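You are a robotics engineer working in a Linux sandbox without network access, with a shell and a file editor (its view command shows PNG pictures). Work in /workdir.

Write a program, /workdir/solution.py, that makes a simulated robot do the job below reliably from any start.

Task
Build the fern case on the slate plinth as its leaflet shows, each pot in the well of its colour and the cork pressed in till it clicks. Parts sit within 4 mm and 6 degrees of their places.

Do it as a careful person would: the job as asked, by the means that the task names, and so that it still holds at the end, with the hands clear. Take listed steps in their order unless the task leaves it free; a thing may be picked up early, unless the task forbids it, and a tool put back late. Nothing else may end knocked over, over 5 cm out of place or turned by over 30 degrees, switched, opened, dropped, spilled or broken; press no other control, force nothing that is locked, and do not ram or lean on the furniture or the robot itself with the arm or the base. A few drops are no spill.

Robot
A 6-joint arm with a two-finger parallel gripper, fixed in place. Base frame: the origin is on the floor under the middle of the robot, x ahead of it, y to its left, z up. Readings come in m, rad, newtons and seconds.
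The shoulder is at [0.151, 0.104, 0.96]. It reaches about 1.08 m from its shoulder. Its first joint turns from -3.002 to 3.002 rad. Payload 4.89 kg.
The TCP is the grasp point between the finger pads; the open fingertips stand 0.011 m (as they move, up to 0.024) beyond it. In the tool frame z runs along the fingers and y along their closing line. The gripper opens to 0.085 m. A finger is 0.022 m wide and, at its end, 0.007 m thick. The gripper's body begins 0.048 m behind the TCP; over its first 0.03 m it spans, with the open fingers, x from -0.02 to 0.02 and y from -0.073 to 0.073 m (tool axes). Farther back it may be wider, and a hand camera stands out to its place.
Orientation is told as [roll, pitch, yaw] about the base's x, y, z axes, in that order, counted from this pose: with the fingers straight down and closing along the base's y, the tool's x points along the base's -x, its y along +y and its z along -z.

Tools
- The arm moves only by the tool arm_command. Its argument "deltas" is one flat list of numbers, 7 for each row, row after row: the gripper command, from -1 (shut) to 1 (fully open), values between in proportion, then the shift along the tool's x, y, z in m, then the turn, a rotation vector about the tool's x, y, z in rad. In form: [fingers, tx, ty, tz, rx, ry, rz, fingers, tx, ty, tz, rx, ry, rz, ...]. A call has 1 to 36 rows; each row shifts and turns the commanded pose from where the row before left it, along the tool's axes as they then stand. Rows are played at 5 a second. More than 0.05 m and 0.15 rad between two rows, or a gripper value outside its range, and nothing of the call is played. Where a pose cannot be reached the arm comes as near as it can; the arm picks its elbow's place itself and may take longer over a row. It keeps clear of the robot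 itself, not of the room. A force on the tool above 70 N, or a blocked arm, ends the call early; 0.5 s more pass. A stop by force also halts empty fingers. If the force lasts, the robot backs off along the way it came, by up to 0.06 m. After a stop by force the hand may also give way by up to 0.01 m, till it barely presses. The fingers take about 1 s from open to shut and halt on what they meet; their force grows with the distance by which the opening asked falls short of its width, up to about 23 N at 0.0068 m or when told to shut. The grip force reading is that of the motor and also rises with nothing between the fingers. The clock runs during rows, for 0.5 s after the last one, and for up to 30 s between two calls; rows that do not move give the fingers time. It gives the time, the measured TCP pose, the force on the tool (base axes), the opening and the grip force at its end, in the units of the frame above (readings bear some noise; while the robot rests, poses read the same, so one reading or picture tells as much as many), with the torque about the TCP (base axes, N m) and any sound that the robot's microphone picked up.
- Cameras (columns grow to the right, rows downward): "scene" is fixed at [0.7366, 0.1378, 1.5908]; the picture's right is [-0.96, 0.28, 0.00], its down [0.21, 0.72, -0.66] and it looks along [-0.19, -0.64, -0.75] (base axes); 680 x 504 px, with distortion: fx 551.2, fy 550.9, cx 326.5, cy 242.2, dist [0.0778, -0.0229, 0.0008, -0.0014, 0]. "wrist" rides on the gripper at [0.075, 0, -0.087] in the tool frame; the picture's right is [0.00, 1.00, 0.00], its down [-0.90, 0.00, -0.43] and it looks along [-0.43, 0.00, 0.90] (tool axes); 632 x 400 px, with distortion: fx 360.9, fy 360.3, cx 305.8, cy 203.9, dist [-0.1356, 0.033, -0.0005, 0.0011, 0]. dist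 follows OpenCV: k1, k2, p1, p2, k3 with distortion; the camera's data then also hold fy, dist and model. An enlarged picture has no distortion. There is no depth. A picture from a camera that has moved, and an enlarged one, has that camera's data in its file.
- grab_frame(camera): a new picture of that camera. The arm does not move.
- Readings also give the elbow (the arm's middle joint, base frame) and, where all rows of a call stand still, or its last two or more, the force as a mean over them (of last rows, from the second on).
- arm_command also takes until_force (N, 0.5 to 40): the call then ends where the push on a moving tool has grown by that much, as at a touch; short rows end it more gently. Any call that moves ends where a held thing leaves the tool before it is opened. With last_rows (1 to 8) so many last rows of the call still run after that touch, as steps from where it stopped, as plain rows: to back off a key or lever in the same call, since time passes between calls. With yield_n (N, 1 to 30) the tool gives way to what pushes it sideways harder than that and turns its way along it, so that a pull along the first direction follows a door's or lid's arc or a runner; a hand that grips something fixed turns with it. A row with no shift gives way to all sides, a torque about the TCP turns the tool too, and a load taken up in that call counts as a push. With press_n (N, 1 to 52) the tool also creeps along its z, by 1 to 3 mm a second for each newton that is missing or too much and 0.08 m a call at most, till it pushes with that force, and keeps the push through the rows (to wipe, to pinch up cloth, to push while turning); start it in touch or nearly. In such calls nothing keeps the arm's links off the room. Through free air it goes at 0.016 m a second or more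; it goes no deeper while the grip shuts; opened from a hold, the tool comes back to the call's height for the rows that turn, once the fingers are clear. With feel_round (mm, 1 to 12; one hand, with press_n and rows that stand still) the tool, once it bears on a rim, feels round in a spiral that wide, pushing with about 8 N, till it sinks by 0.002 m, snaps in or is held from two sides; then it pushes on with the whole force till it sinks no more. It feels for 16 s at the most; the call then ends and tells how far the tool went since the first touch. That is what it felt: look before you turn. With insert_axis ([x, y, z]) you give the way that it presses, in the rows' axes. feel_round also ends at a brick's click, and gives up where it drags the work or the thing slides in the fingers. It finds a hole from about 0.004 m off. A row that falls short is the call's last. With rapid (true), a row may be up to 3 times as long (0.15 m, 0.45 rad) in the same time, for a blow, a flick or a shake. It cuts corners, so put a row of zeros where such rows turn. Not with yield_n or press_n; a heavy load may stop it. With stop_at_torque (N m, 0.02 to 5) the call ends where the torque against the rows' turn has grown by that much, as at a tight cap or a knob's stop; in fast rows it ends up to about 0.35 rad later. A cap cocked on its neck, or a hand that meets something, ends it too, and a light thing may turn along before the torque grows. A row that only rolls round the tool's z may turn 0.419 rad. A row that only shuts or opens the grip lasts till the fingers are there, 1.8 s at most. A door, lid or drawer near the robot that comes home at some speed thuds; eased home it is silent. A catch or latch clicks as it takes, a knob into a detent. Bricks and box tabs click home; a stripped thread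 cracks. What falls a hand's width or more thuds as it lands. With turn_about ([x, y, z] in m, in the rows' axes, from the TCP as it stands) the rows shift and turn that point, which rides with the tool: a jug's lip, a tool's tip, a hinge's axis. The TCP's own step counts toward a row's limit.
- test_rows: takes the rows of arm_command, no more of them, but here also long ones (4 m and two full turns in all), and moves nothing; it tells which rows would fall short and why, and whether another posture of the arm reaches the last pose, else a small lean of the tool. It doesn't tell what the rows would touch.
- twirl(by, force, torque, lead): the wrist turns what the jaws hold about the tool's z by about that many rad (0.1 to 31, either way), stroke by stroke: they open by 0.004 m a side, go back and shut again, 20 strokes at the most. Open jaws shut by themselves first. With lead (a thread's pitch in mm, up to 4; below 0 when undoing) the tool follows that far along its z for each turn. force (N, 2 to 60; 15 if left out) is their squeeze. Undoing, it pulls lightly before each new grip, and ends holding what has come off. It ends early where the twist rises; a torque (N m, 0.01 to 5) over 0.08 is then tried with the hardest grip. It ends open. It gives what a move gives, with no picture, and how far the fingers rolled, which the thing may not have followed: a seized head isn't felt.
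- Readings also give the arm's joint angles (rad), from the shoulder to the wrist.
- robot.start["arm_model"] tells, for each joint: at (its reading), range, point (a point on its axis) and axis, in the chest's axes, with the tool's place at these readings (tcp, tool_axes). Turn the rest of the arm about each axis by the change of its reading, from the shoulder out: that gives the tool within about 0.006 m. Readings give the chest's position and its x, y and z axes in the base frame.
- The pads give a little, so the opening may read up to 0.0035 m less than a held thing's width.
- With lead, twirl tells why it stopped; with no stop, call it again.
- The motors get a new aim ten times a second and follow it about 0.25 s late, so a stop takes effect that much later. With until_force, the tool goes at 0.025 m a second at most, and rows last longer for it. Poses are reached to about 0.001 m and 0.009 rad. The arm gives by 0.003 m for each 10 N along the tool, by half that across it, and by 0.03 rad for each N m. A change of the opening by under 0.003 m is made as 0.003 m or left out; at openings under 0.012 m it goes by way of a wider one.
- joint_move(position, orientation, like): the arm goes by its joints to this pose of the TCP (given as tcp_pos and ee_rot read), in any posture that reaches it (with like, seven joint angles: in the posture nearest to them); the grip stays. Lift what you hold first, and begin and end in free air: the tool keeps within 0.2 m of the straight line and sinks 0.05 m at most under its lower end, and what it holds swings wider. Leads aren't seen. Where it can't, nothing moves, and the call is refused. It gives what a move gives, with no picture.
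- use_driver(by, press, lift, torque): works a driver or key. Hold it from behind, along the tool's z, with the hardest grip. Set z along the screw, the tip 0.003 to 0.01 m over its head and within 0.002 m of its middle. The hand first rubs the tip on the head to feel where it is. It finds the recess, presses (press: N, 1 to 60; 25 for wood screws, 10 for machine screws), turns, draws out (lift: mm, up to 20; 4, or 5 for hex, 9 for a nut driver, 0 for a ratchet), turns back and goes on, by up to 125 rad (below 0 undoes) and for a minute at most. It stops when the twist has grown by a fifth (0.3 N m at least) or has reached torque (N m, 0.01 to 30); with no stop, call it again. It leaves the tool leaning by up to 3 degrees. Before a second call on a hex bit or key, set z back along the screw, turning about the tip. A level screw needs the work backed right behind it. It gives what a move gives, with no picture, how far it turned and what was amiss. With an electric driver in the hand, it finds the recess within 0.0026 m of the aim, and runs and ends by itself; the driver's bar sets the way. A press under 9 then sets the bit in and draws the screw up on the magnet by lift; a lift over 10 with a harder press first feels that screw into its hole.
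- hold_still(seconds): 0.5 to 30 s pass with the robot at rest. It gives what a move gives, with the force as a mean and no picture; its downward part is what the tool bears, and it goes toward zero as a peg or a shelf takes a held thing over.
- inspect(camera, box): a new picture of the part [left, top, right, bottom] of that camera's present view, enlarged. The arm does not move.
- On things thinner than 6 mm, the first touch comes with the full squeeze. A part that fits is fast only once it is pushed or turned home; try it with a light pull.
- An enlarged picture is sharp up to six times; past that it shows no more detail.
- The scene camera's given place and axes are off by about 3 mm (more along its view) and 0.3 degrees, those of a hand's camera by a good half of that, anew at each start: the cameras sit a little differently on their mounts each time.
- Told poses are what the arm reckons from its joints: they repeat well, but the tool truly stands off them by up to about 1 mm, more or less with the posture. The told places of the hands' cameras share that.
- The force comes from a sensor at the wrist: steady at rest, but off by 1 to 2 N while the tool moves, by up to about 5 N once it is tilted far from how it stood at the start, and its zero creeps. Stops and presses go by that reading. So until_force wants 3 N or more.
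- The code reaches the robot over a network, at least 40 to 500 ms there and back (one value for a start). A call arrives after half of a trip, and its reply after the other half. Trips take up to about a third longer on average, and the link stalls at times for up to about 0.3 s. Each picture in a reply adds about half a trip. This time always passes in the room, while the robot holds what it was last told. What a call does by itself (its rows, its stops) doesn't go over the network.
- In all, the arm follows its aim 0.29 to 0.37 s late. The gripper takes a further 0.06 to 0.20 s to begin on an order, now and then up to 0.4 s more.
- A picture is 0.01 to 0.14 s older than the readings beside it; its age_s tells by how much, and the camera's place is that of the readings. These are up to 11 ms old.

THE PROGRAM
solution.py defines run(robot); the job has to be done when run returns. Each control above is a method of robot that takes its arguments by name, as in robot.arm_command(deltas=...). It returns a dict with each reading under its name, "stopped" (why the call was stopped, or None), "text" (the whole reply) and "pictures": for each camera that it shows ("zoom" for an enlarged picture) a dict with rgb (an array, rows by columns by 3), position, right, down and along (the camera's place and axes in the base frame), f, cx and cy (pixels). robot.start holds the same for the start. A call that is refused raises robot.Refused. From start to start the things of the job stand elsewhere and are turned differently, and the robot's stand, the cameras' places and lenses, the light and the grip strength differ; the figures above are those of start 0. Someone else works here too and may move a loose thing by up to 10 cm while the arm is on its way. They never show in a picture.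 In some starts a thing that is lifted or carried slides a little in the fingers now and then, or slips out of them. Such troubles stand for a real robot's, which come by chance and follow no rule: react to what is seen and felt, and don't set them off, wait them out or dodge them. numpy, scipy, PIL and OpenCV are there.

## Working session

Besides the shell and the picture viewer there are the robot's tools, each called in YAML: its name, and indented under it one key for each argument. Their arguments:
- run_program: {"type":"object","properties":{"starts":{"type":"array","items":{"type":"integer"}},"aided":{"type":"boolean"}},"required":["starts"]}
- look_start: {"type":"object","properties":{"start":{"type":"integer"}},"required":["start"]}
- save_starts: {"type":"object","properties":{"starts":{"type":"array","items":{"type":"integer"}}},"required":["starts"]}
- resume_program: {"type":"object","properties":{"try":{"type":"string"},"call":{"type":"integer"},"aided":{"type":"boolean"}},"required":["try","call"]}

Start 0 reads:
t: 0.0
tcp_pos: [0.4501, -0.1652, 0.9937]
ee_rot: [0.0, 0.0, 0.0]
force: [0.0, 0.0, 0.0]
ft_torque: [0.0, 0.0, 0.0]
grip_width: 0.0853
grip_force: 0.0
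joint angles: [-0.721, -0.147, 0.0, 2.096, 1.95, 1.571, -0.723]
elbow: [0.0179, 0.0459, 1.3799]
chest position: [0.0001, -0.0001, 0.9598]
chest axes: [[1.0, -0.0002, 0.0], [0.0002, 1.0, 0.0], [0.0, 0.0, 1.0]]
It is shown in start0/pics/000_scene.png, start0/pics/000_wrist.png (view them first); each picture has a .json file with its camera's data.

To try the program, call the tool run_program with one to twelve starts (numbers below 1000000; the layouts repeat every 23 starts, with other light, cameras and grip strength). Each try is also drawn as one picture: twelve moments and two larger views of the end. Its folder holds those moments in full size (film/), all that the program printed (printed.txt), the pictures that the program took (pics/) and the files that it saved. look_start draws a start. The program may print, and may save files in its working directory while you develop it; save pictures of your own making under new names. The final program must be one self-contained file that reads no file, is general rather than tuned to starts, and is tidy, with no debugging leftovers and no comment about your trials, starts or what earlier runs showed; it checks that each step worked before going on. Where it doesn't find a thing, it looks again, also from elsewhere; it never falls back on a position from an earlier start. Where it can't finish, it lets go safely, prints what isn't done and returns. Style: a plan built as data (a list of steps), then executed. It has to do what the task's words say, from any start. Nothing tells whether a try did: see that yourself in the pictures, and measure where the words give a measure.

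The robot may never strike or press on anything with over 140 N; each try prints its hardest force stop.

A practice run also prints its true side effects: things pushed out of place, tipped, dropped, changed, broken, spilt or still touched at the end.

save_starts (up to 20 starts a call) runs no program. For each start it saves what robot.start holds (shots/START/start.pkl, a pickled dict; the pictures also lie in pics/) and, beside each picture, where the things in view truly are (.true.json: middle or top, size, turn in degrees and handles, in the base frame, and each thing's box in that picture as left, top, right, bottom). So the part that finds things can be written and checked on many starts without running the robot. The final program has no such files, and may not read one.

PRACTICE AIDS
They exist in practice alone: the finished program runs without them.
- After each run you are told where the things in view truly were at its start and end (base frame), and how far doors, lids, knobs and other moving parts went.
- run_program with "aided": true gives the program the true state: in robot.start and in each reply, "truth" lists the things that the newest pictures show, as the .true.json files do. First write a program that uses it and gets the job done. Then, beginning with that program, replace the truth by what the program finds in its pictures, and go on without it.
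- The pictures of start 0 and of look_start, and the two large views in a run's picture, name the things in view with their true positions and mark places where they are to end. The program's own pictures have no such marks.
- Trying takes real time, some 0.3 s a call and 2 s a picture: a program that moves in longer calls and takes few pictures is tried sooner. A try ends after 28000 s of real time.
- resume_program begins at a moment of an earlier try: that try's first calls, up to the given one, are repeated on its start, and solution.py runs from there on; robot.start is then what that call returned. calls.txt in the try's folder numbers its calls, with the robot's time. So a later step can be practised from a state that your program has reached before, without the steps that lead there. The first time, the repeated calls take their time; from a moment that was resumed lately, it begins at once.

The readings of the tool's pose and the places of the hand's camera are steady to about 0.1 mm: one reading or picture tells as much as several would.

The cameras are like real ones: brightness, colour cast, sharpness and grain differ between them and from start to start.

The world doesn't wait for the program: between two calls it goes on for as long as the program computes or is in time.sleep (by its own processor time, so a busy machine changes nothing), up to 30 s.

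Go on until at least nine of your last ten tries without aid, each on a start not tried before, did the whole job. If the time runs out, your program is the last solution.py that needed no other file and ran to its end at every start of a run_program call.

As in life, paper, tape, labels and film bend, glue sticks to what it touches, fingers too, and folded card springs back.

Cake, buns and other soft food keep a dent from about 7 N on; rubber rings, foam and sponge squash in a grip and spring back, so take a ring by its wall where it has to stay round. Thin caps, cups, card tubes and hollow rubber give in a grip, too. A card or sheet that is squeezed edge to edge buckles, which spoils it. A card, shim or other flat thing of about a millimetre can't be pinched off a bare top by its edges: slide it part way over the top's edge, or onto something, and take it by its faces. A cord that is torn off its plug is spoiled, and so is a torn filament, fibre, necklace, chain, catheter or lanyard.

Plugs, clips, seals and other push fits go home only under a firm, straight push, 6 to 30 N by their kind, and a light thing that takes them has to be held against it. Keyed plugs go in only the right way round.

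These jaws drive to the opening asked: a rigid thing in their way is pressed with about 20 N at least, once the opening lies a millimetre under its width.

```bash
cd /workdir; ls -laR . | head -50; cat start0/pics/*.json; nproc; free -g; python3 -c "import numpy, scipy, cv2, PIL, sys; print(sys.version, numpy.__version__, scipy.__version__, cv2.__version__, PIL.__version__)"
```

```text
.:
total 16
drwxr-xr-x  4 agent agent 4096 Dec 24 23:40 .
drwxr-xr-x 22 root  root  4096 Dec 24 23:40 ..
drwxr-xr-x  2 agent agent 4096 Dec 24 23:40 pics
drwxr-xr-x  3 agent agent 4096 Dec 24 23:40 start0

./pics:
total 8
drwxr-xr-x 2 agent agent 4096 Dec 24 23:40 .
drwxr-xr-x 4 agent agent 4096 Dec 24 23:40 ..

./start0:
total 12
drwxr-xr-x 3 agent agent 4096 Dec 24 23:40 .
drwxr-xr-x 4 agent agent 4096 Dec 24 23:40 ..
drwxr-xr-x 2 agent agent 4096 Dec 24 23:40 pics

./start0/pics:
total 856
drwxr-xr-x 2 agent agent   4096 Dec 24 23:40 .
drwxr-xr-x 3 agent agent   4096 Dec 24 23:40 ..
-rw-r--r-- 1 agent agent    276 Jan  1  1970 000_scene.json
-rw-r--r-- 1 agent agent 515728 Jan  1  1970 000_scene.png
-rw-r--r-- 1 agent agent    273 Jan  1  1970 000_wrist.json
-rw-r--r-- 1 agent agent 341760 Jan  1  1970 000_wrist.png
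{"position": [0.7366, 0.1378, 1.5908], "right": [-0.9586, 0.2849, 0.0], "down": [0.2128, 0.7161, -0.6648], "along": [-0.1894, -0.6373, -0.747], "f": 551.2, "cx": 326.5, "cy": 242.2, "fy": 550.9, "dist": [0.0778, -0.0229, 0.0008, -0.0014, 0], "model": "radial", "age_s": 0.043}{"position": [0.3765, -0.1654, 1.081], "right": [0.0009, 1.0, -0.0012], "down": [0.9033, -0.0003, 0.429], "along": [0.429, -0.0015, -0.9033], "f": 360.9, "cx": 305.8, "cy": 203.9, "fy": 360.3, "dist": [-0.1356, 0.033, -0.0005, 0.0011, 0], "model": "radial", "age_s": 0.042}2
               total        used        free      shared  buff/cache   available
Mem:               3           0           3           0           0           3
Swap:              0           0           0
3.13.15 (main, Aug  5 2026, 12:25:43) [GCC 15.3.0] 2.3.5 1.16.1 4.12.0 12.3.0
```

View /workdir/start0/pics/000_scene.png

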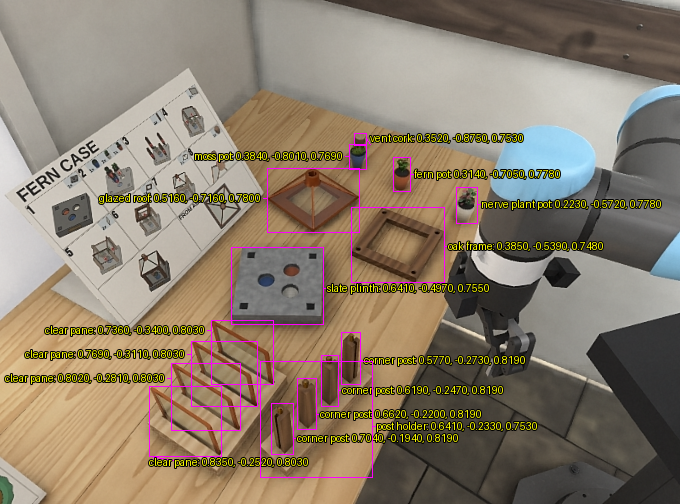

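View /workdir/start0/pics/000_wrist.png

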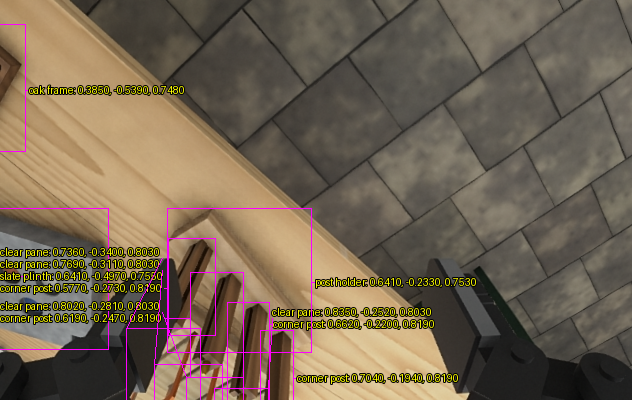

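save_starts:
  starts: [0,1,2,3,4,5,6,7,8,9,10,11]

```text
shots/0: start.pkl, pics/000_scene.true.json, pics/000_wrist.true.json
shots/1: start.pkl, pics/000_scene.true.json, pics/000_wrist.true.json
shots/2: start.pkl, pics/000_scene.true.json, pics/000_wrist.true.json
shots/3: start.pkl, pics/000_scene.true.json, pics/000_wrist.true.json
shots/4: start.pkl, pics/000_scene.true.json, pics/000_wrist.true.json
shots/5: start.pkl, pics/000_scene.true.json, pics/000_wrist.true.json
shots/6: start.pkl, pics/000_scene.true.json, pics/000_wrist.true.json
shots/7: start.pkl, pics/000_scene.true.json, pics/000_wrist.true.json
shots/8: start.pkl, pics/000_scene.true.json, pics/000_wrist.true.json
shots/9: start.pkl, pics/000_scene.true.json, pics/000_wrist.true.json
shots/10: start.pkl, pics/000_scene.true.json, pics/000_wrist.true.json
shots/11: start.pkl, pics/000_scene.true.json, pics/000_wrist.true.json
```

```bash
cd /workdir; ls -R shots/0; cat shots/0/pics/000_scene.true.json; echo; python3 -c "
import pickle
d=pickle.load(open('shots/0/start.pkl','rb'))
for k,v in d.items():
    if k=='pictures':
        for c,p in v.items():
            print(c,{a:(b.shape if hasattr(b,'shape') and a=='rgb' else b) for a,b in p.items()})
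    else: print(k,':',v)
"
```

```text
shots/0:
pics
start.pkl

shots/0/pics:
000_scene.json
000_scene.png
000_scene.true.json
000_wrist.json
000_wrist.png
000_wrist.true.json
{"time_s": 0.0, "things": [{"name": "slate plinth", "centre": [0.641, -0.497, 0.755], "size": [0.16, 0.16, 0.031], "yaw": 73.0, "tilt": 0, "foot_top_z": [0.74, 0.771], "box": [231, 247, 323, 324]}, {"name": "fern pot", "centre": [0.314, -0.705, 0.778], "size": [0.037, 0.037, 0.076], "yaw": -166.0, "tilt": 0, "foot_top_z": [0.74, 0.816], "box": [393, 157, 410, 191]}, {"name": "nerve plant pot", "centre": [0.223, -0.572, 0.778], "size": [0.037, 0.037, 0.076], "yaw": 168.0, "tilt": 0, "foot_top_z": [0.74, 0.816], "box": [456, 187, 477, 223]}, {"name": "moss pot", "centre": [0.384, -0.801, 0.769], "size": [0.037, 0.037, 0.058], "yaw": 151.0, "tilt": 0, "foot_top_z": [0.74, 0.798], "box": [349, 144, 366, 169]}, {"name": "corner post", "centre": [0.704, -0.194, 0.819], "size": [0.018, 0.018, 0.14], "yaw": -58.0, "tilt": 0, "foot_top_z": [0.748, 0.889], "box": [271, 403, 293, 454]}, {"name": "corner post", "centre": [0.662, -0.22, 0.819], "size": [0.018, 0.018, 0.14], "yaw": -148.0, "tilt": 0, "foot_top_z": [0.748, 0.889], "box": [297, 378, 316, 429]}, {"name": "corner post", "centre": [0.619, -0.247, 0.819], "size": [0.018, 0.018, 0.14], "yaw": -148.0, "tilt": 0, "foot_top_z": [0.748, 0.889], "box": [321, 355, 338, 406]}, {"name": "corner post", "centre": [0.577, -0.273, 0.819], "size": [0.018, 0.018, 0.14], "yaw": 122.0, "tilt": 0, "foot_top_z": [0.748, 0.889], "box": [341, 332, 360, 384]}, {"name": "clear pane", "centre": [0.835, -0.252, 0.803], "size": [0.11, 0.003, 0.11], "yaw": -49.0, "tilt": 0, "foot_top_z": [0.748, 0.858], "box": [149, 386, 221, 456]}, {"name": "clear pane", "centre": [0.802, -0.281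, 0.803], "size": [0.11, 0.003, 0.11], "yaw": -49.0, "tilt": 0, "foot_top_z": [0.748, 0.858], "box": [171, 363, 240, 430]}, {"name": "clear pane", "centre": [0.769, -0.311, 0.803], "size": [0.11, 0.003, 0.11], "yaw": -49.0, "tilt": 0, "foot_top_z": [0.748, 0.858], "box": [191, 341, 257, 406]}, {"name": "clear pane", "centre": [0.736, -0.34, 0.803], "size": [0.11, 0.003, 0.11], "yaw": -49.0, "tilt": 0, "foot_top_z": [0.748, 0.858], "box": [211, 320, 273, 384]}, {"name": "oak frame", "centre": [0.385, -0.539, 0.748], "size": [0.142, 0.142, 0.016], "yaw": -136.0, "tilt": 0, "foot_top_z": [0.74, 0.756], "box": [351, 207, 444, 282]}, {"name": "glazed roof", "centre": [0.516, -0.716, 0.78], "size": [0.144, 0.144, 0.08], "yaw": -150.0, "tilt": 0, "foot_top_z": [0.74, 0.82], "box": [267, 168, 359, 232]}, {"name": "vent cork", "centre": [0.352, -0.875, 0.753], "size": [0.026, 0.026, 0.026], "yaw": -35.0, "tilt": 0, "foot_top_z": [0.74, 0.765], "box": [354, 133, 366, 145]}, {"name": "post holder", "centre": [0.641, -0.233, 0.753], "size": [0.2, 0.056, 0.026], "yaw": -148.0, "tilt": 0, "foot_top_z": [0.74, 0.766], "box": [260, 361, 372, 477]}]}
stopped : None
text : t: 0.0
tcp_pos: [0.4501, -0.1652, 0.9937]
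ee_rot: [0.0, 0.0, 0.0]
force: [0.0, 0.0, 0.0]
ft_torque: [0.0, 0.0, 0.0]
grip_width: 0.0853
grip_force: 0.0
joint angles: [-0.721, -0.147, 0.0, 2.096, 1.95, 1.571, -0.723]
elbow: [0.0179, 0.0459, 1.3799]
chest position: [0.0001, -0.0001, 0.9598]
chest axes: [[1.0, -0.0002, 0.0], [0.0002, 1.0, 0.0], [0.0, 0.0, 1.0]]
t : 0.0
tcp_pos : [0.4501, -0.1652, 0.9937]
ee_rot : [0.0, 0.0, 0.0]
force : [0.0, 0.0, 0.0]
ft_torque : [0.0, 0.0, 0.0]
grip_width : 0.0853
grip_force : 0.0
joint angles : [-0.721, -0.147, 0.0, 2.096, 1.95, 1.571, -0.723]
elbow : [0.0179, 0.0459, 1.3799]
chest position : [0.0001, -0.0001, 0.9598]
chest axes : [[1.0, -0.0002, 0.0], [0.0002, 1.0, 0.0], [0.0, 0.0, 1.0]]
scene {'position': array([0.7366, 0.1378, 1.5908]), 'right': array([-0.9586,  0.2849,  0.    ]), 'down': array([ 0.2128,  0.7161, -0.6648]), 'along': array([-0.1894, -0.6373, -0.747 ]), 'f': 551.2, 'cx': 326.5, 'cy': 242.2, 'fy': 550.9, 'dist': array([ 0.0778, -0.0229,  0.0008, -0.0014,  0.    ]), 'model': 'radial', 'age_s': 0.043, 'rgb': (504, 680, 3)}
wrist {'position': array([ 0.3765, -0.1654,  1.081 ]), 'right': array([ 9.0e-04,  1.0e+00, -1.2e-03]), 'down': array([ 9.033e-01, -3.000e-04,  4.290e-01]), 'along': array([ 0.429 , -0.0015, -0.9033]), 'f': 360.9, 'cx': 305.8, 'cy': 203.9, 'fy': 360.3, 'dist': array([-0.1356,  0.033 , -0.0005,  0.0011,  0.    ]), 'model': 'radial', 'age_s': 0.042, 'rgb': (400, 632, 3)}
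arm_model : {'at': [-0.72169, -0.14731, 0.0, 2.09614, 1.94883, 1.57149, -0.72187], 'range': [[-2.96706, 2.96706], [-1.65806, 1.95477], [0.0, 0.0], [0.03491, 2.86234], [-1.15192, 4.76475], [-2.96706, 2.96706], [-3.05433, 3.05433]], 'point': [[0.06, 0.0, 0.0], [0.1512, 0.1036, 0.0], [0.1512, 0.1036, 0.0], [0.0178, 0.0465, 0.4204], [0.2913, -0.1942, 0.2757], [0.3752, -0.0989, 0.2757], [0.4502, -0.165, 0.1757]], 'axis': [[0.0, 0.0, 1.0], [0.6607, 0.7507, 0.0], [0.0, 0.0, 0.0], [0.6607, 0.7507, 0.0], [-0.6607, -0.7507, 0.0], [-0.7507, 0.6607, -0.0001], [-0.0004, -0.0006, -1.0]], 'slides': [False, False, False, False, False, False, False], 'tcp': [0.4502, -0.1651, 0.0337], 'tool_axes': [[-1.0, -0.0001, 0.0004], [-0.0001, 1.0, -0.0006], [-0.0004, -0.0006, -1.0]]}
```

```bash
cd /workdir; mkdir -p tmp; python3 -c "
import pickle, numpy as np, cv2
ims=[]
for i in range(12):
    d=pickle.load(open(f'shots/{i}/start.pkl','rb'))
    im=d['pictures']['scene']['rgb']
    print(i, im.shape, d['tcp_pos'], d['pictures']['scene']['position'], d['pictures']['scene']['f'], d['pictures']['wrist']['rgb'].shape, d['pictures']['wrist']['f'], d['pictures']['wrist']['dist'], d['chest position'], d['joint angles'])
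    im=cv2.resize(im,(680,504)); cv2.putText(im,str(i),(10,30),0,1,(255,0,0),2)
    ims.append(im)
for k in range(2):
    a=ims[6*k:6*k+6]
    cv2.imwrite(f'tmp/m{k}.png',np.vstack([np.hstack(a[:3]),np.hstack(a[3:])])[:,:,::-1])
"
```

```text
0 (504, 680, 3) [0.4501, -0.1652, 0.9937] [0.7366 0.1378 1.5908] 551.2 (400, 632, 3) 360.9 [-0.1356  0.033  -0.0005  0.0011  0.    ] [0.0001, -0.0001, 0.9598] [-0.721, -0.147, 0.0, 2.096, 1.95, 1.571, -0.723]
1 (504, 680, 3) [0.4186, -0.3257, 1.0389] [0.6105 0.3924 1.427 ] 588.9 (400, 632, 3) 360.9 [-0.1356  0.033  -0.0005  0.0011  0.    ] [-0.0001, 0.0001, 0.9601] [-1.018, -0.03, 0.0, 1.869, 1.84, 1.571, -1.018]
2 (504, 680, 3) [0.1845, -0.4993, 0.9988] [0.6681 0.2705 1.4268] 584.0 (400, 632, 3) 360.9 [-0.1356  0.033  -0.0005  0.0011  0.    ] [0.0001, 0.0001, 0.96] [-1.59, 0.075, 0.0, 1.869, 1.944, 1.571, -1.59]
3 (504, 680, 3) [0.2273, -0.571, 1.0171] [0.7556 0.3964 1.3757] 633.1 (400, 632, 3) 360.9 [-0.1356  0.033  -0.0005  0.0011  0.    ] [-0.0, -0.0002, 0.9599] [-1.513, 0.248, 0.0, 1.614, 1.862, 1.571, -1.513]
4 (504, 680, 3) [0.2815, -0.4251, 1.0476] [0.6913 0.2281 1.5944] 655.9 (400, 632, 3) 360.9 [-0.1356  0.033  -0.0005  0.0011  0.    ] [0.0002, 0.0, 0.9601] [-1.372, -0.045, 0.0, 1.861, 1.813, 1.574, -1.375]
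5 (504, 680, 3) [0.5752, 0.0156, 1.0315] [0.595  0.3522 1.9474] 690.8 (400, 632, 3) 360.9 [-0.1356  0.033  -0.0005  0.0011  0.    ] [-0.0001, 0.0, 0.96] [-0.232, 0.051, 0.0, 1.806, 1.857, 1.571, -0.232]
6 (504, 680, 3) [0.5112, -0.0282, 1.0332] [0.8267 0.1753 1.4757] 606.1 (400, 632, 3) 360.9 [-0.1356  0.033  -0.0005  0.0011  0.    ] [0.0001, 0.0001, 0.96] [-0.363, -0.106, 0.0, 1.955, 1.85, 1.573, -0.363]
7 (504, 680, 3) [0.2237, -0.5565, 1.0064] [0.8798 0.129  1.6319] 569.1 (400, 632, 3) 360.9 [-0.1356  0.033  -0.0005  0.0011  0.    ] [-0.0001, -0.0002, 0.96] [-1.518, 0.222, 0.0, 1.677, 1.899, 1.571, -1.517]
8 (504, 680, 3) [0.3769, -0.3013, 1.0496] [0.6606 0.3965 1.4546] 677.3 (400, 632, 3) 360.9 [-0.1356  0.033  -0.0005  0.0011  0.    ] [-0.0, 0.0001, 0.9599] [-1.072, -0.154, 0.0, 1.951, 1.796, 1.571, -1.072]
9 (504, 680, 3) [0.6325, -0.0969, 1.0134] [0.9424 0.4172 1.7475] 690.8 (400, 632, 3) 360.9 [-0.1356  0.033  -0.0005  0.0011  0.    ] [-0.0002, -0.0, 0.9599] [-0.4, 0.218, 0.0, 1.663, 1.88, 1.571, -0.401]
10 (504, 680, 3) [0.1778, -0.5412, 1.0154] [0.6078 0.1111 1.616 ] 492.4 (400, 632, 3) 360.9 [-0.1356  0.033  -0.0005  0.0011  0.    ] [-0.0001, -0.0001, 0.9602] [-1.6, 0.154, 0.0, 1.737, 1.89, 1.571, -1.6]
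11 (504, 680, 3) [0.5001, -0.2333, 1.0942] [0.5496 0.8981 1.9811] 690.8 (400, 632, 3) 360.9 [-0.1356  0.033  -0.0005  0.0011  0.    ] [0.0002, -0.0, 0.9601] [-0.761, -0.021, 0.0, 1.716, 1.695, 1.569, -0.761]
```

View /workdir/tmp/m0.png

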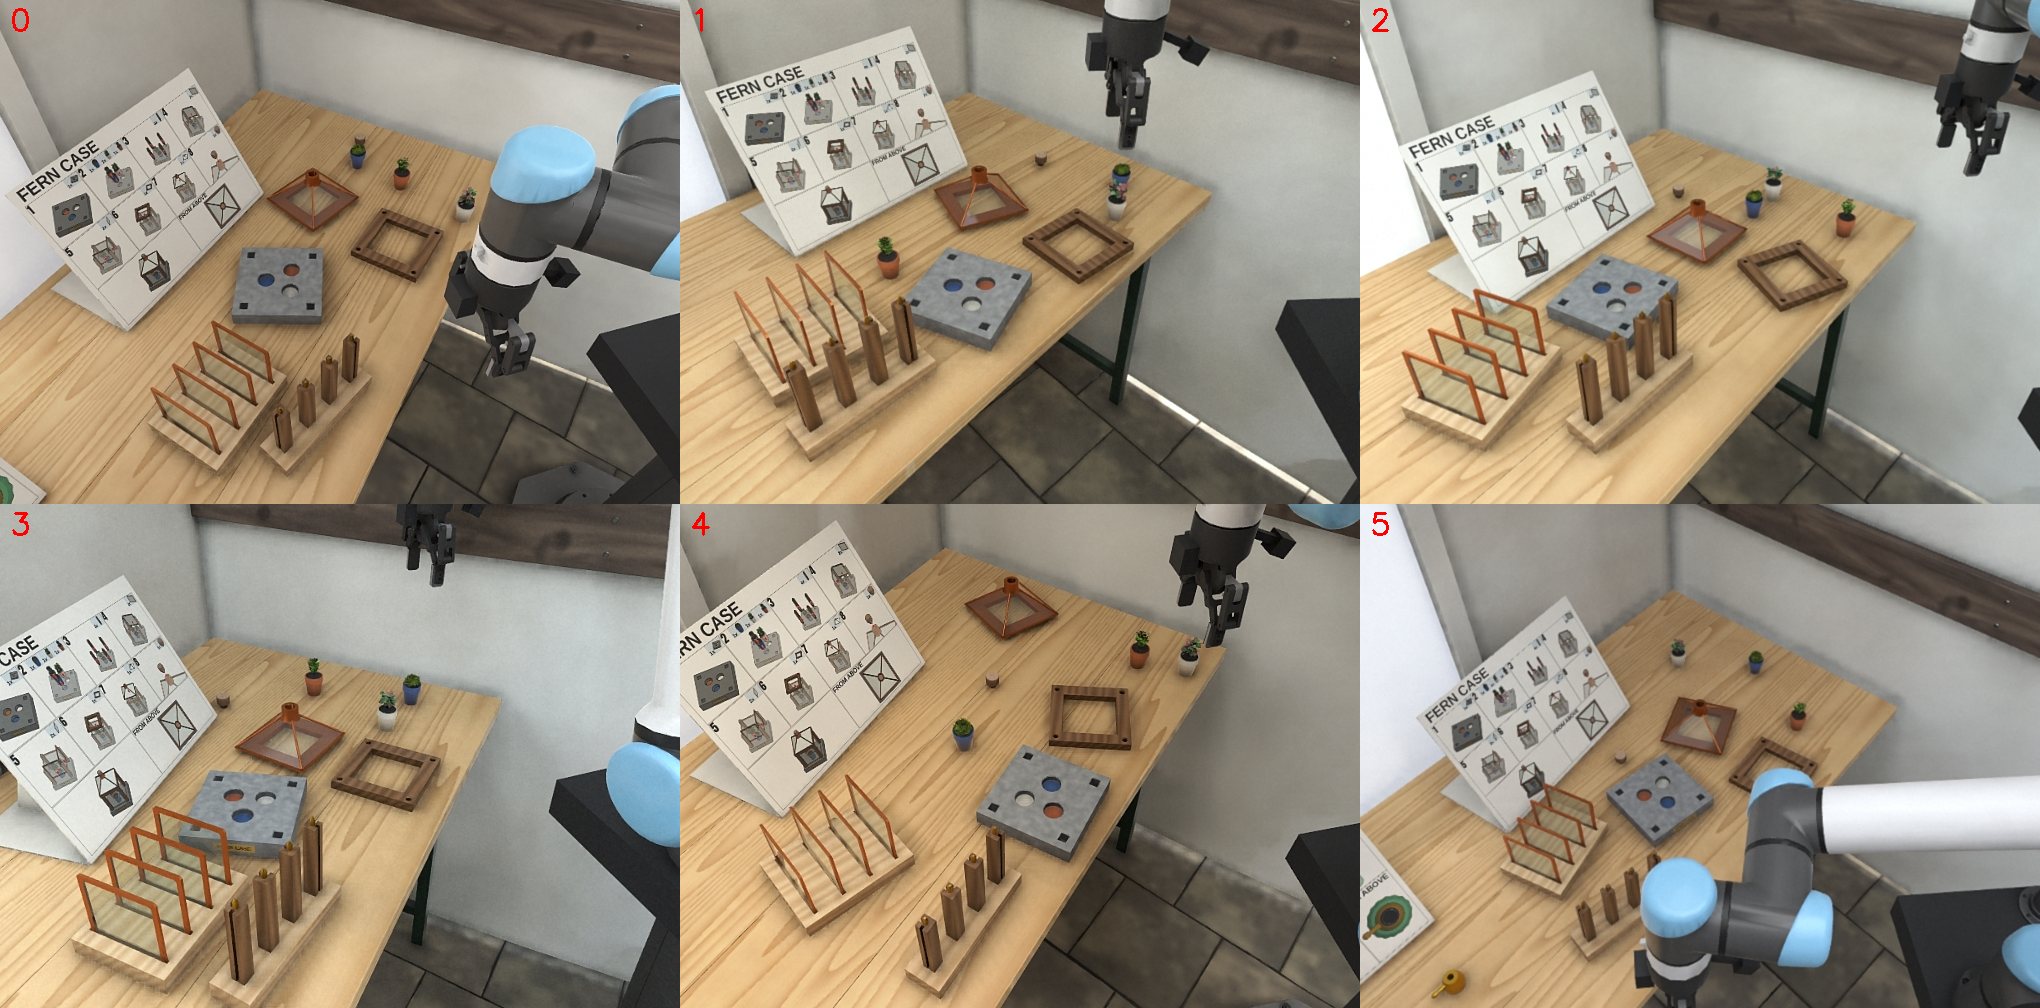

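View /workdir/tmp/m1.png

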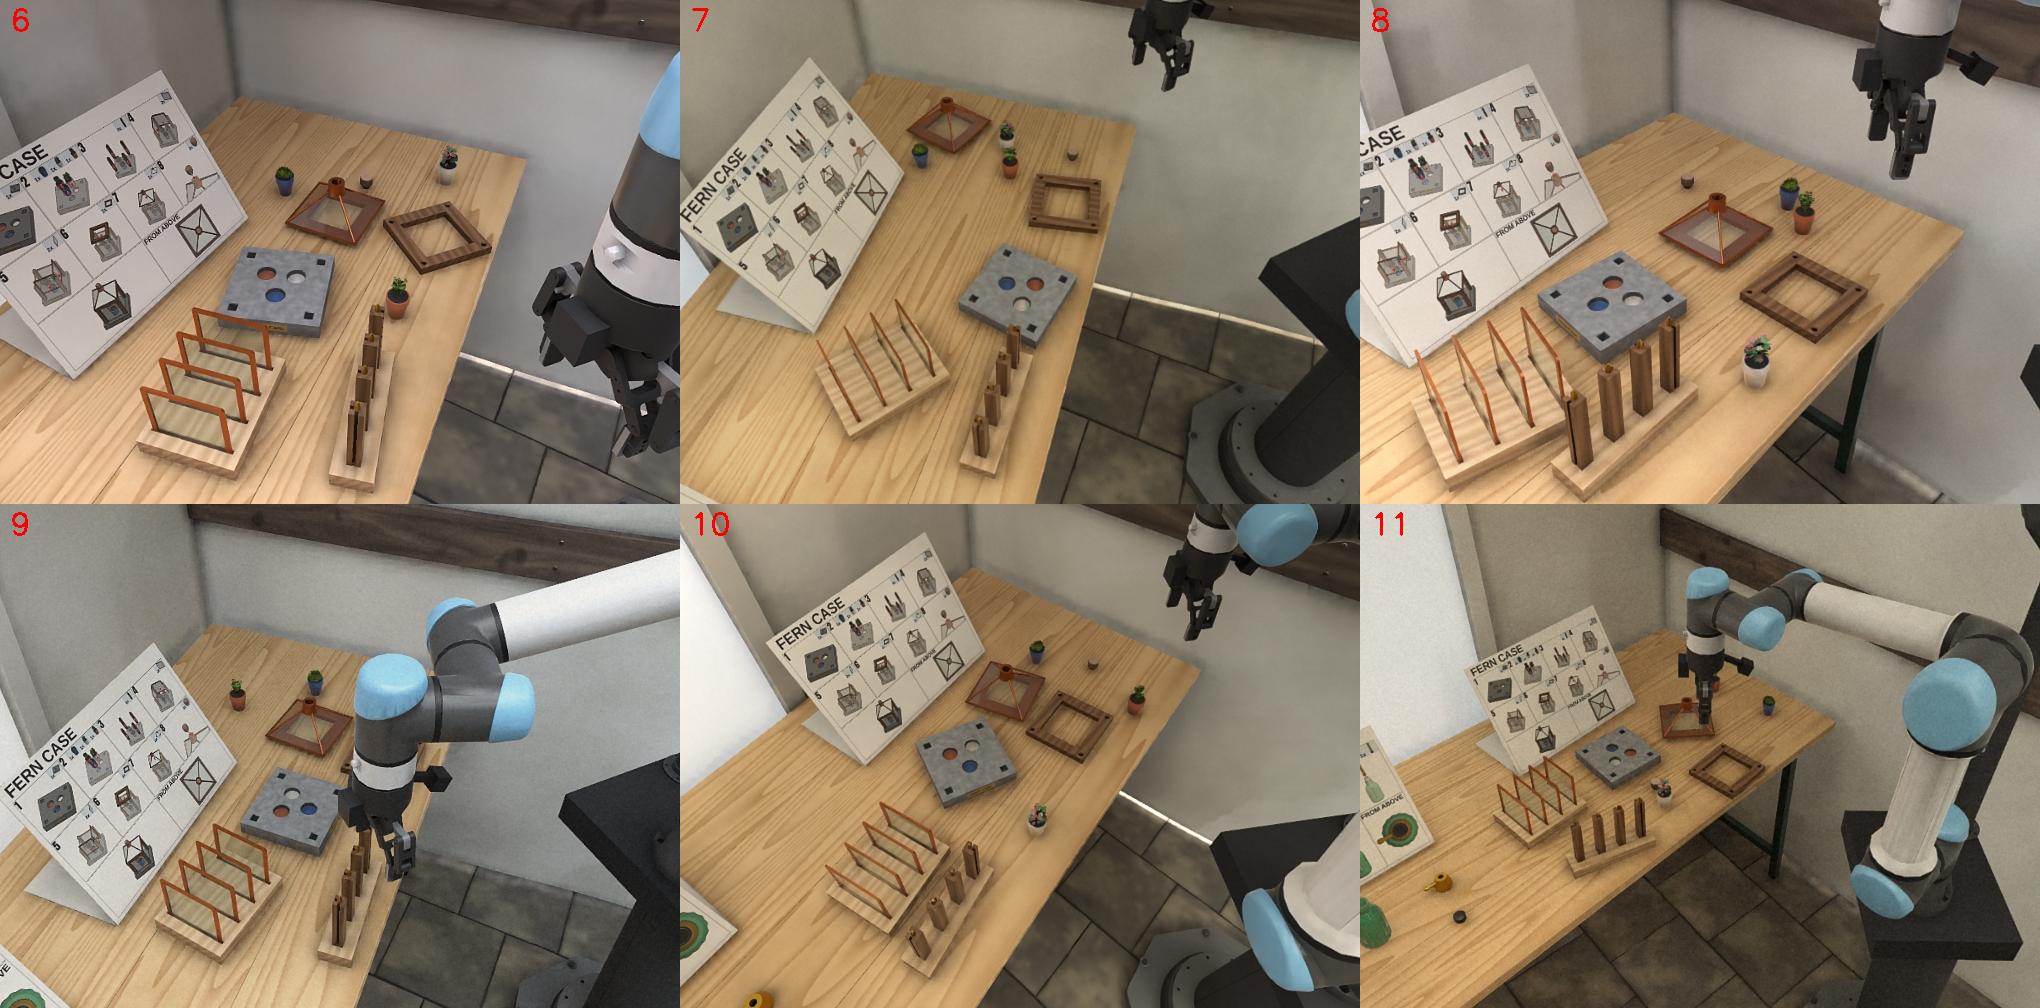

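```bash
cd /workdir; cat > solution.py <<'EOF'
import numpy as np
def run(robot):
    print([m for m in dir(robot) if not m.startswith('_')])
    boxes=[[0,50,290,265],[0,150,140,255],[60,120,200,225],[120,70,260,175],[70,210,210,315],[150,150,290,255],
           [210,230,345,330],[250,150,380,245],[335,195,460,290],[250,320,390,480],[130,310,300,470],[335,120,425,200]]
    for b in boxes:
        r=robot.inspect(camera='scene',box=b)
        print(r['text'])
        print({k:(v.shape if k=='rgb' else v) for k,v in r['pictures']['zoom'].items()})
EOF
```

```text
(no output)
```

run_program:
  starts: [0]
  aided: true

```text
start 0: the program ran to its end; ended at 6 s after 12 calls; force stops 0; side effects: none; picture: runs/002_start0/film.png
truly, at the start (base frame, m): slate plinth middle [0.641, -0.497, 0.755], turned 73.0 degrees; fern pot middle [0.314, -0.705, 0.778], turned -166.0 degrees; nerve plant pot middle [0.223, -0.572, 0.778], turned 168.0 degrees; moss pot middle [0.384, -0.801, 0.769], turned 151.0 degrees; corner post middle [0.704, -0.194, 0.819], turned -58.0 degrees; corner post middle [0.662, -0.22, 0.819], turned -148.0 degrees; corner post middle [0.619, -0.247, 0.819], turned -148.0 degrees; corner post middle [0.577, -0.273, 0.819], turned 122.0 degrees; clear pane middle [0.835, -0.252, 0.803], turned -49.0 degrees; clear pane middle [0.802, -0.281, 0.803], turned -49.0 degrees; clear pane middle [0.769, -0.311, 0.803], turned -49.0 degrees; clear pane middle [0.736, -0.34, 0.803], turned -49.0 degrees; oak frame middle [0.385, -0.539, 0.748], turned -136.0 degrees; glazed roof middle [0.516, -0.716, 0.78], turned -150.0 degrees; vent cork middle [0.352, -0.875, 0.753], turned -35.0 degrees; post holder middle [0.641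, -0.233, 0.753], turned -148.0 degrees
truly, at the end (base frame, m): slate plinth middle [0.641, -0.497, 0.755], turned 73.0 degrees; fern pot middle [0.314, -0.705, 0.778], turned -166.0 degrees; nerve plant pot middle [0.223, -0.572, 0.778], turned 168.0 degrees; moss pot middle [0.384, -0.801, 0.769], turned 151.0 degrees; corner post middle [0.704, -0.194, 0.819], turned -58.0 degrees; corner post middle [0.662, -0.22, 0.819], turned -148.0 degrees; corner post middle [0.619, -0.247, 0.819], turned -148.0 degrees; corner post middle [0.577, -0.273, 0.819], turned 122.0 degrees; clear pane middle [0.835, -0.252, 0.803], turned -49.0 degrees; clear pane middle [0.802, -0.281, 0.803], turned -49.0 degrees; clear pane middle [0.769, -0.311, 0.803], turned -49.0 degrees; clear pane middle [0.736, -0.34, 0.803], turned -49.0 degrees; oak frame middle [0.385, -0.539, 0.748], turned -136.0 degrees; glazed roof middle [0.516, -0.716, 0.78], turned -150.0 degrees; vent cork middle [0.352, -0.875, 0.753], turned -35.0 degrees; post holder middle [0.641, -0.233, 0.753], turned -148.0 degrees
 'f': 2674.1, 'cx': 994.3, 'cy': 829.5, 'age_s': 0.04, 'rgb': (507, 680, 3)}
4.85 times; it has an f, cx and cy of its own
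{'position': array([0.7366, 0.1378, 1.5908]), 'right': array([-0.9586,  0.2849,  0.    ]), 'down': array([ 0.2128,  0.7161, -0.6648]), 'along': array([-0.1894, -0.6373, -0.747 ]), 'f': 2672.0, 'cx': 1231.8, 'cy': 155.6, 'age_s': 0.031, 'rgb': (507, 680, 3)}
4.84 times; it has an f, cx and cy of its own
{'position': array([0.7366, 0.1378, 1.5908]), 'right': array([-0.9586,  0.2849,  0.    ]), 'down': array([ 0.2128,  0.7161, -0.6648]), 'along': array([-0.1894, -0.6373, -0.747 ]), 'f': 2665.8, 'cx': 850.9, 'cy': 444.9, 'age_s': 0.022, 'rgb': (507, 680, 3)}
5.05 times; it has an f, cx and cy of its own
{'position': array([0.7366, 0.1378, 1.5908]), 'right': array([-0.9586,  0.2849,  0.    ]), 'down': array([ 0.2128,  0.7161, -0.6648]), 'along': array([-0.1894, -0.6373, -0.747 ]), 'f': 2786.1, 'cx': 586.3, 'cy': 62.6, 'age_s': 0.046, 'rgb': (507, 680, 3)}
5.24 times; it has an f, cx and cy of its own
{'position': array([0.7366, 0.1378, 1.5908]), 'right': array([-0.9586,  0.2849,  0.    ]), 'down': array([ 0.2128,  0.7161, -0.6648]), 'along': array([-0.1894, -0.6373, -0.747 ]), 'f': 2886.3, 'cx': 399.7, 'cy': 487.1, 'age_s': 0.038, 'rgb': (507, 680, 3)}
5.34 times; it has an f, cx and cy of its own
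{'position': array([0.7366, 0.1378, 1.5908]), 'right': array([-0.9586,  0.2849,  0.    ]), 'down': array([ 0.2128,  0.7161, -0.6648]), 'along': array([-0.1894, -0.6373, -0.747 ]), 'f': 2941.7, 'cx': -37.9, 'cy': 251.8, 'age_s': 0.039, 'rgb': (507, 680, 3)}
3.23 times; it has an f, cx and cy of its own
{'position': array([0.7366, 0.1378, 1.5908]), 'right': array([-0.9586,  0.2849,  0.    ]), 'down': array([ 0.2128,  0.7161, -0.6648]), 'along': array([-0.1894, -0.6373, -0.747 ]), 'f': 1779.5, 'cx': 360.5, 'cy': -250.6, 'age_s': 0.03, 'rgb': (507, 680, 3)}
3.21 times; it has an f, cx and cy of its own
{'position': array([0.7366, 0.1378, 1.5908]), 'right': array([-0.9586,  0.2849,  0.    ]), 'down': array([ 0.2128,  0.7161, -0.6648]), 'along': array([-0.1894, -0.6373, -0.747 ]), 'f': 1769.4, 'cx': 693.4, 'cy': -215.2, 'age_s': 0.021, 'rgb': (507, 680, 3)}
6.35 times; it has an f, cx and cy of its own
{'position': array([0.7366, 0.1378, 1.5908]), 'right': array([-0.9586,  0.2849,  0.    ]), 'down': array([ 0.2128,  0.7161, -0.6648]), 'along': array([-0.1894, -0.6373, -0.747 ]), 'f': 3500.5, 'cx': 0.6, 'cy': 774.1, 'age_s': 0.022, 'rgb': (507, 680, 3)}
```

```bash
cd /workdir; ls -R runs/002_start0 | head -80; head -5 runs/002_start0/printed.txt; cat runs/002_start0/calls.txt
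```

```text
runs/002_start0:
calls.txt
film
film.png
pics
printed.txt
solution.py

runs/002_start0/film:
00_0s.png
01_0s.png
02_0s.png
03_5s.png
04_5s.png
05_5s.png
06_5s.png
07_5s.png
08_5s.png
09_6s.png
10_6s.png
11_6s.png

runs/002_start0/pics:
000_scene.json
000_scene.png
000_wrist.json
000_wrist.png
001_zoom.json
001_zoom.png
002_zoom.json
002_zoom.png
003_zoom.json
003_zoom.png
004_zoom.json
004_zoom.png
005_zoom.json
005_zoom.png
006_zoom.json
006_zoom.png
007_zoom.json
007_zoom.png
008_zoom.json
008_zoom.png
009_zoom.json
009_zoom.png
010_zoom.json
010_zoom.png
011_zoom.json
011_zoom.png
012_zoom.json
012_zoom.png
['Refused', 'start']
2.37 times; it has an f, cx and cy of its own
{'position': array([0.7366, 0.1378, 1.5908]), 'right': array([-0.9586,  0.2849,  0.    ]), 'down': array([ 0.2128,  0.7161, -0.6648]), 'along': array([-0.1894, -0.6373, -0.747 ]), 'f': 1308.8, 'cx': 760.5, 'cy': 452.6, 'age_s': 0.023, 'rgb': (507, 680, 3)}
4.88 times; it has an f, cx and cy of its own
{'position': array([0.7366, 0.1378, 1.5908]), 'right': array([-0.9586,  0.2849,  0.    ]), 'down': array([ 0.2128,  0.7161, -0.6648]), 'along': array([-0.1894, -0.6373, -0.747 ]), 'f': 2688.9, 'cx': 1565.9, 'cy': 445.1, 'age_s': 0.047, 'rgb': (507, 680, 3)}
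1 0.2 s inspect
2 0.6 s inspect
3 1.1 s inspect
4 1.6 s inspect
5 2.0 s inspect
6 2.5 s inspect
7 3.0 s inspect
8 3.4 s inspect
9 3.9 s inspect
10 4.3 s inspect
11 4.8 s inspect
12 5.3 s inspect
```

View /workdir/runs/002_start0/film.png

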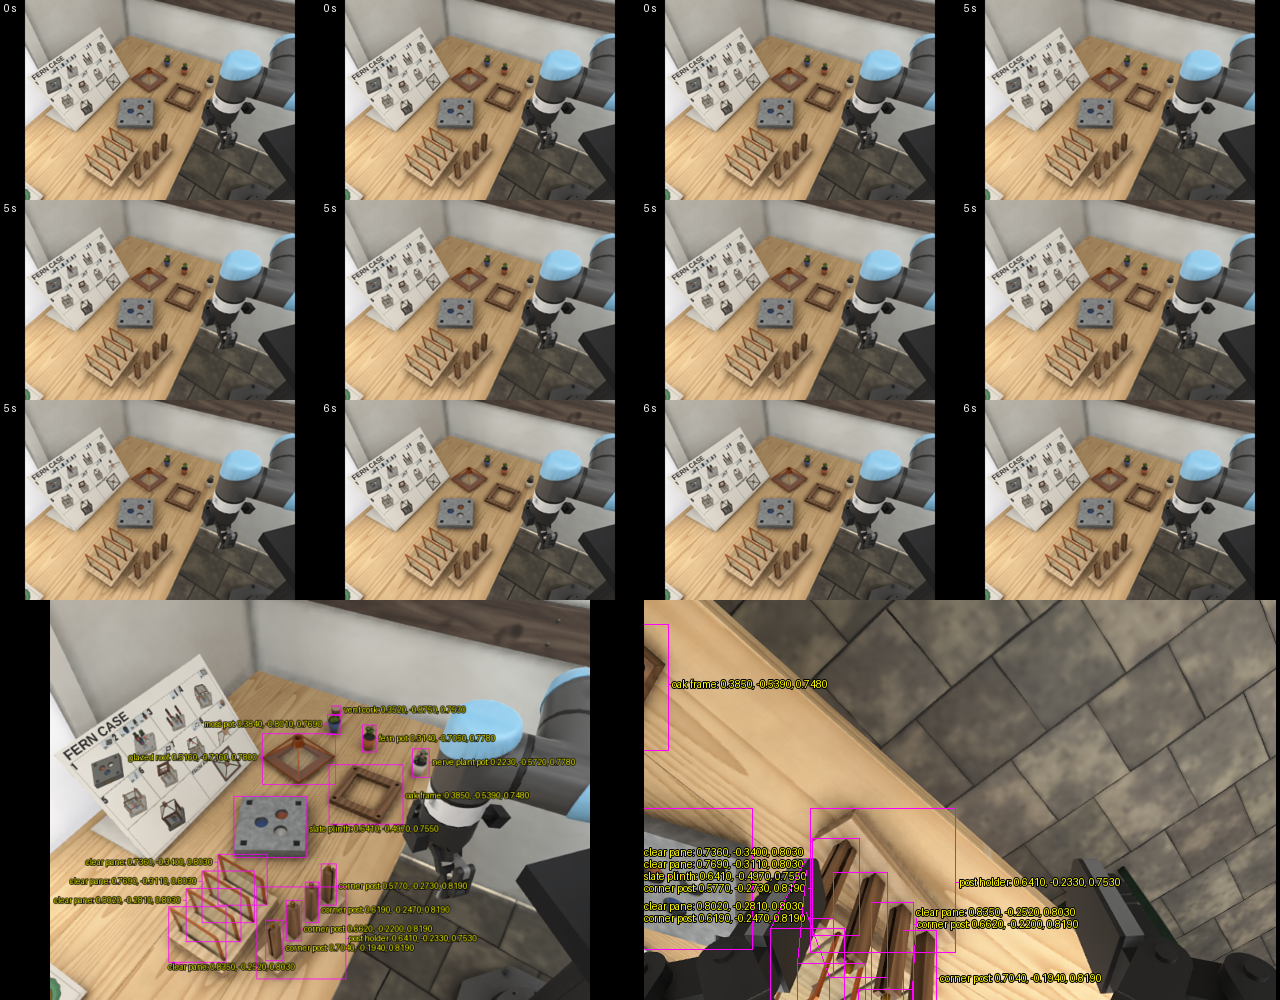

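```bash
cd /workdir; cat > mont.py <<'EOF'
import sys, cv2, numpy as np
def mont(out, files, cols=3, scale=1.0, label=True):
    ims=[cv2.imread(f) if isinstance(f,str) else f for f in files]
    if scale!=1: ims=[cv2.resize(i,None,fx=scale,fy=scale,interpolation=cv2.INTER_AREA if scale<1 else cv2.INTER_CUBIC) for i in ims]
    h=max(i.shape[0] for i in ims); w=max(i.shape[1] for i in ims)
    rows=(len(ims)+cols-1)//cols
    M=np.zeros((rows*h,cols*w,3),np.uint8)
    for k,i in enumerate(ims):
        r,c=divmod(k,cols); M[r*h:r*h+i.shape[0],c*w:c*w+i.shape[1]]=i
        if label and isinstance(files[k],str): cv2.putText(M,files[k].split('/')[-1][:-4],(c*w+4,r*h+14),0,0.5,(0,255,255),1)
    cv2.imwrite(out,M)
if __name__=='__main__':
    mont(sys.argv[1], sys.argv[4:], int(sys.argv[2]), float(sys.argv[3]))
EOF
P=runs/002_start0/pics; python3 mont.py tmp/a.png 3 1 $P/00[1-6]_zoom.png; python3 mont.py tmp/b.png 3 1 $P/00[7-9]_zoom.png $P/01*_zoom.png
```

```text
(no output)
```

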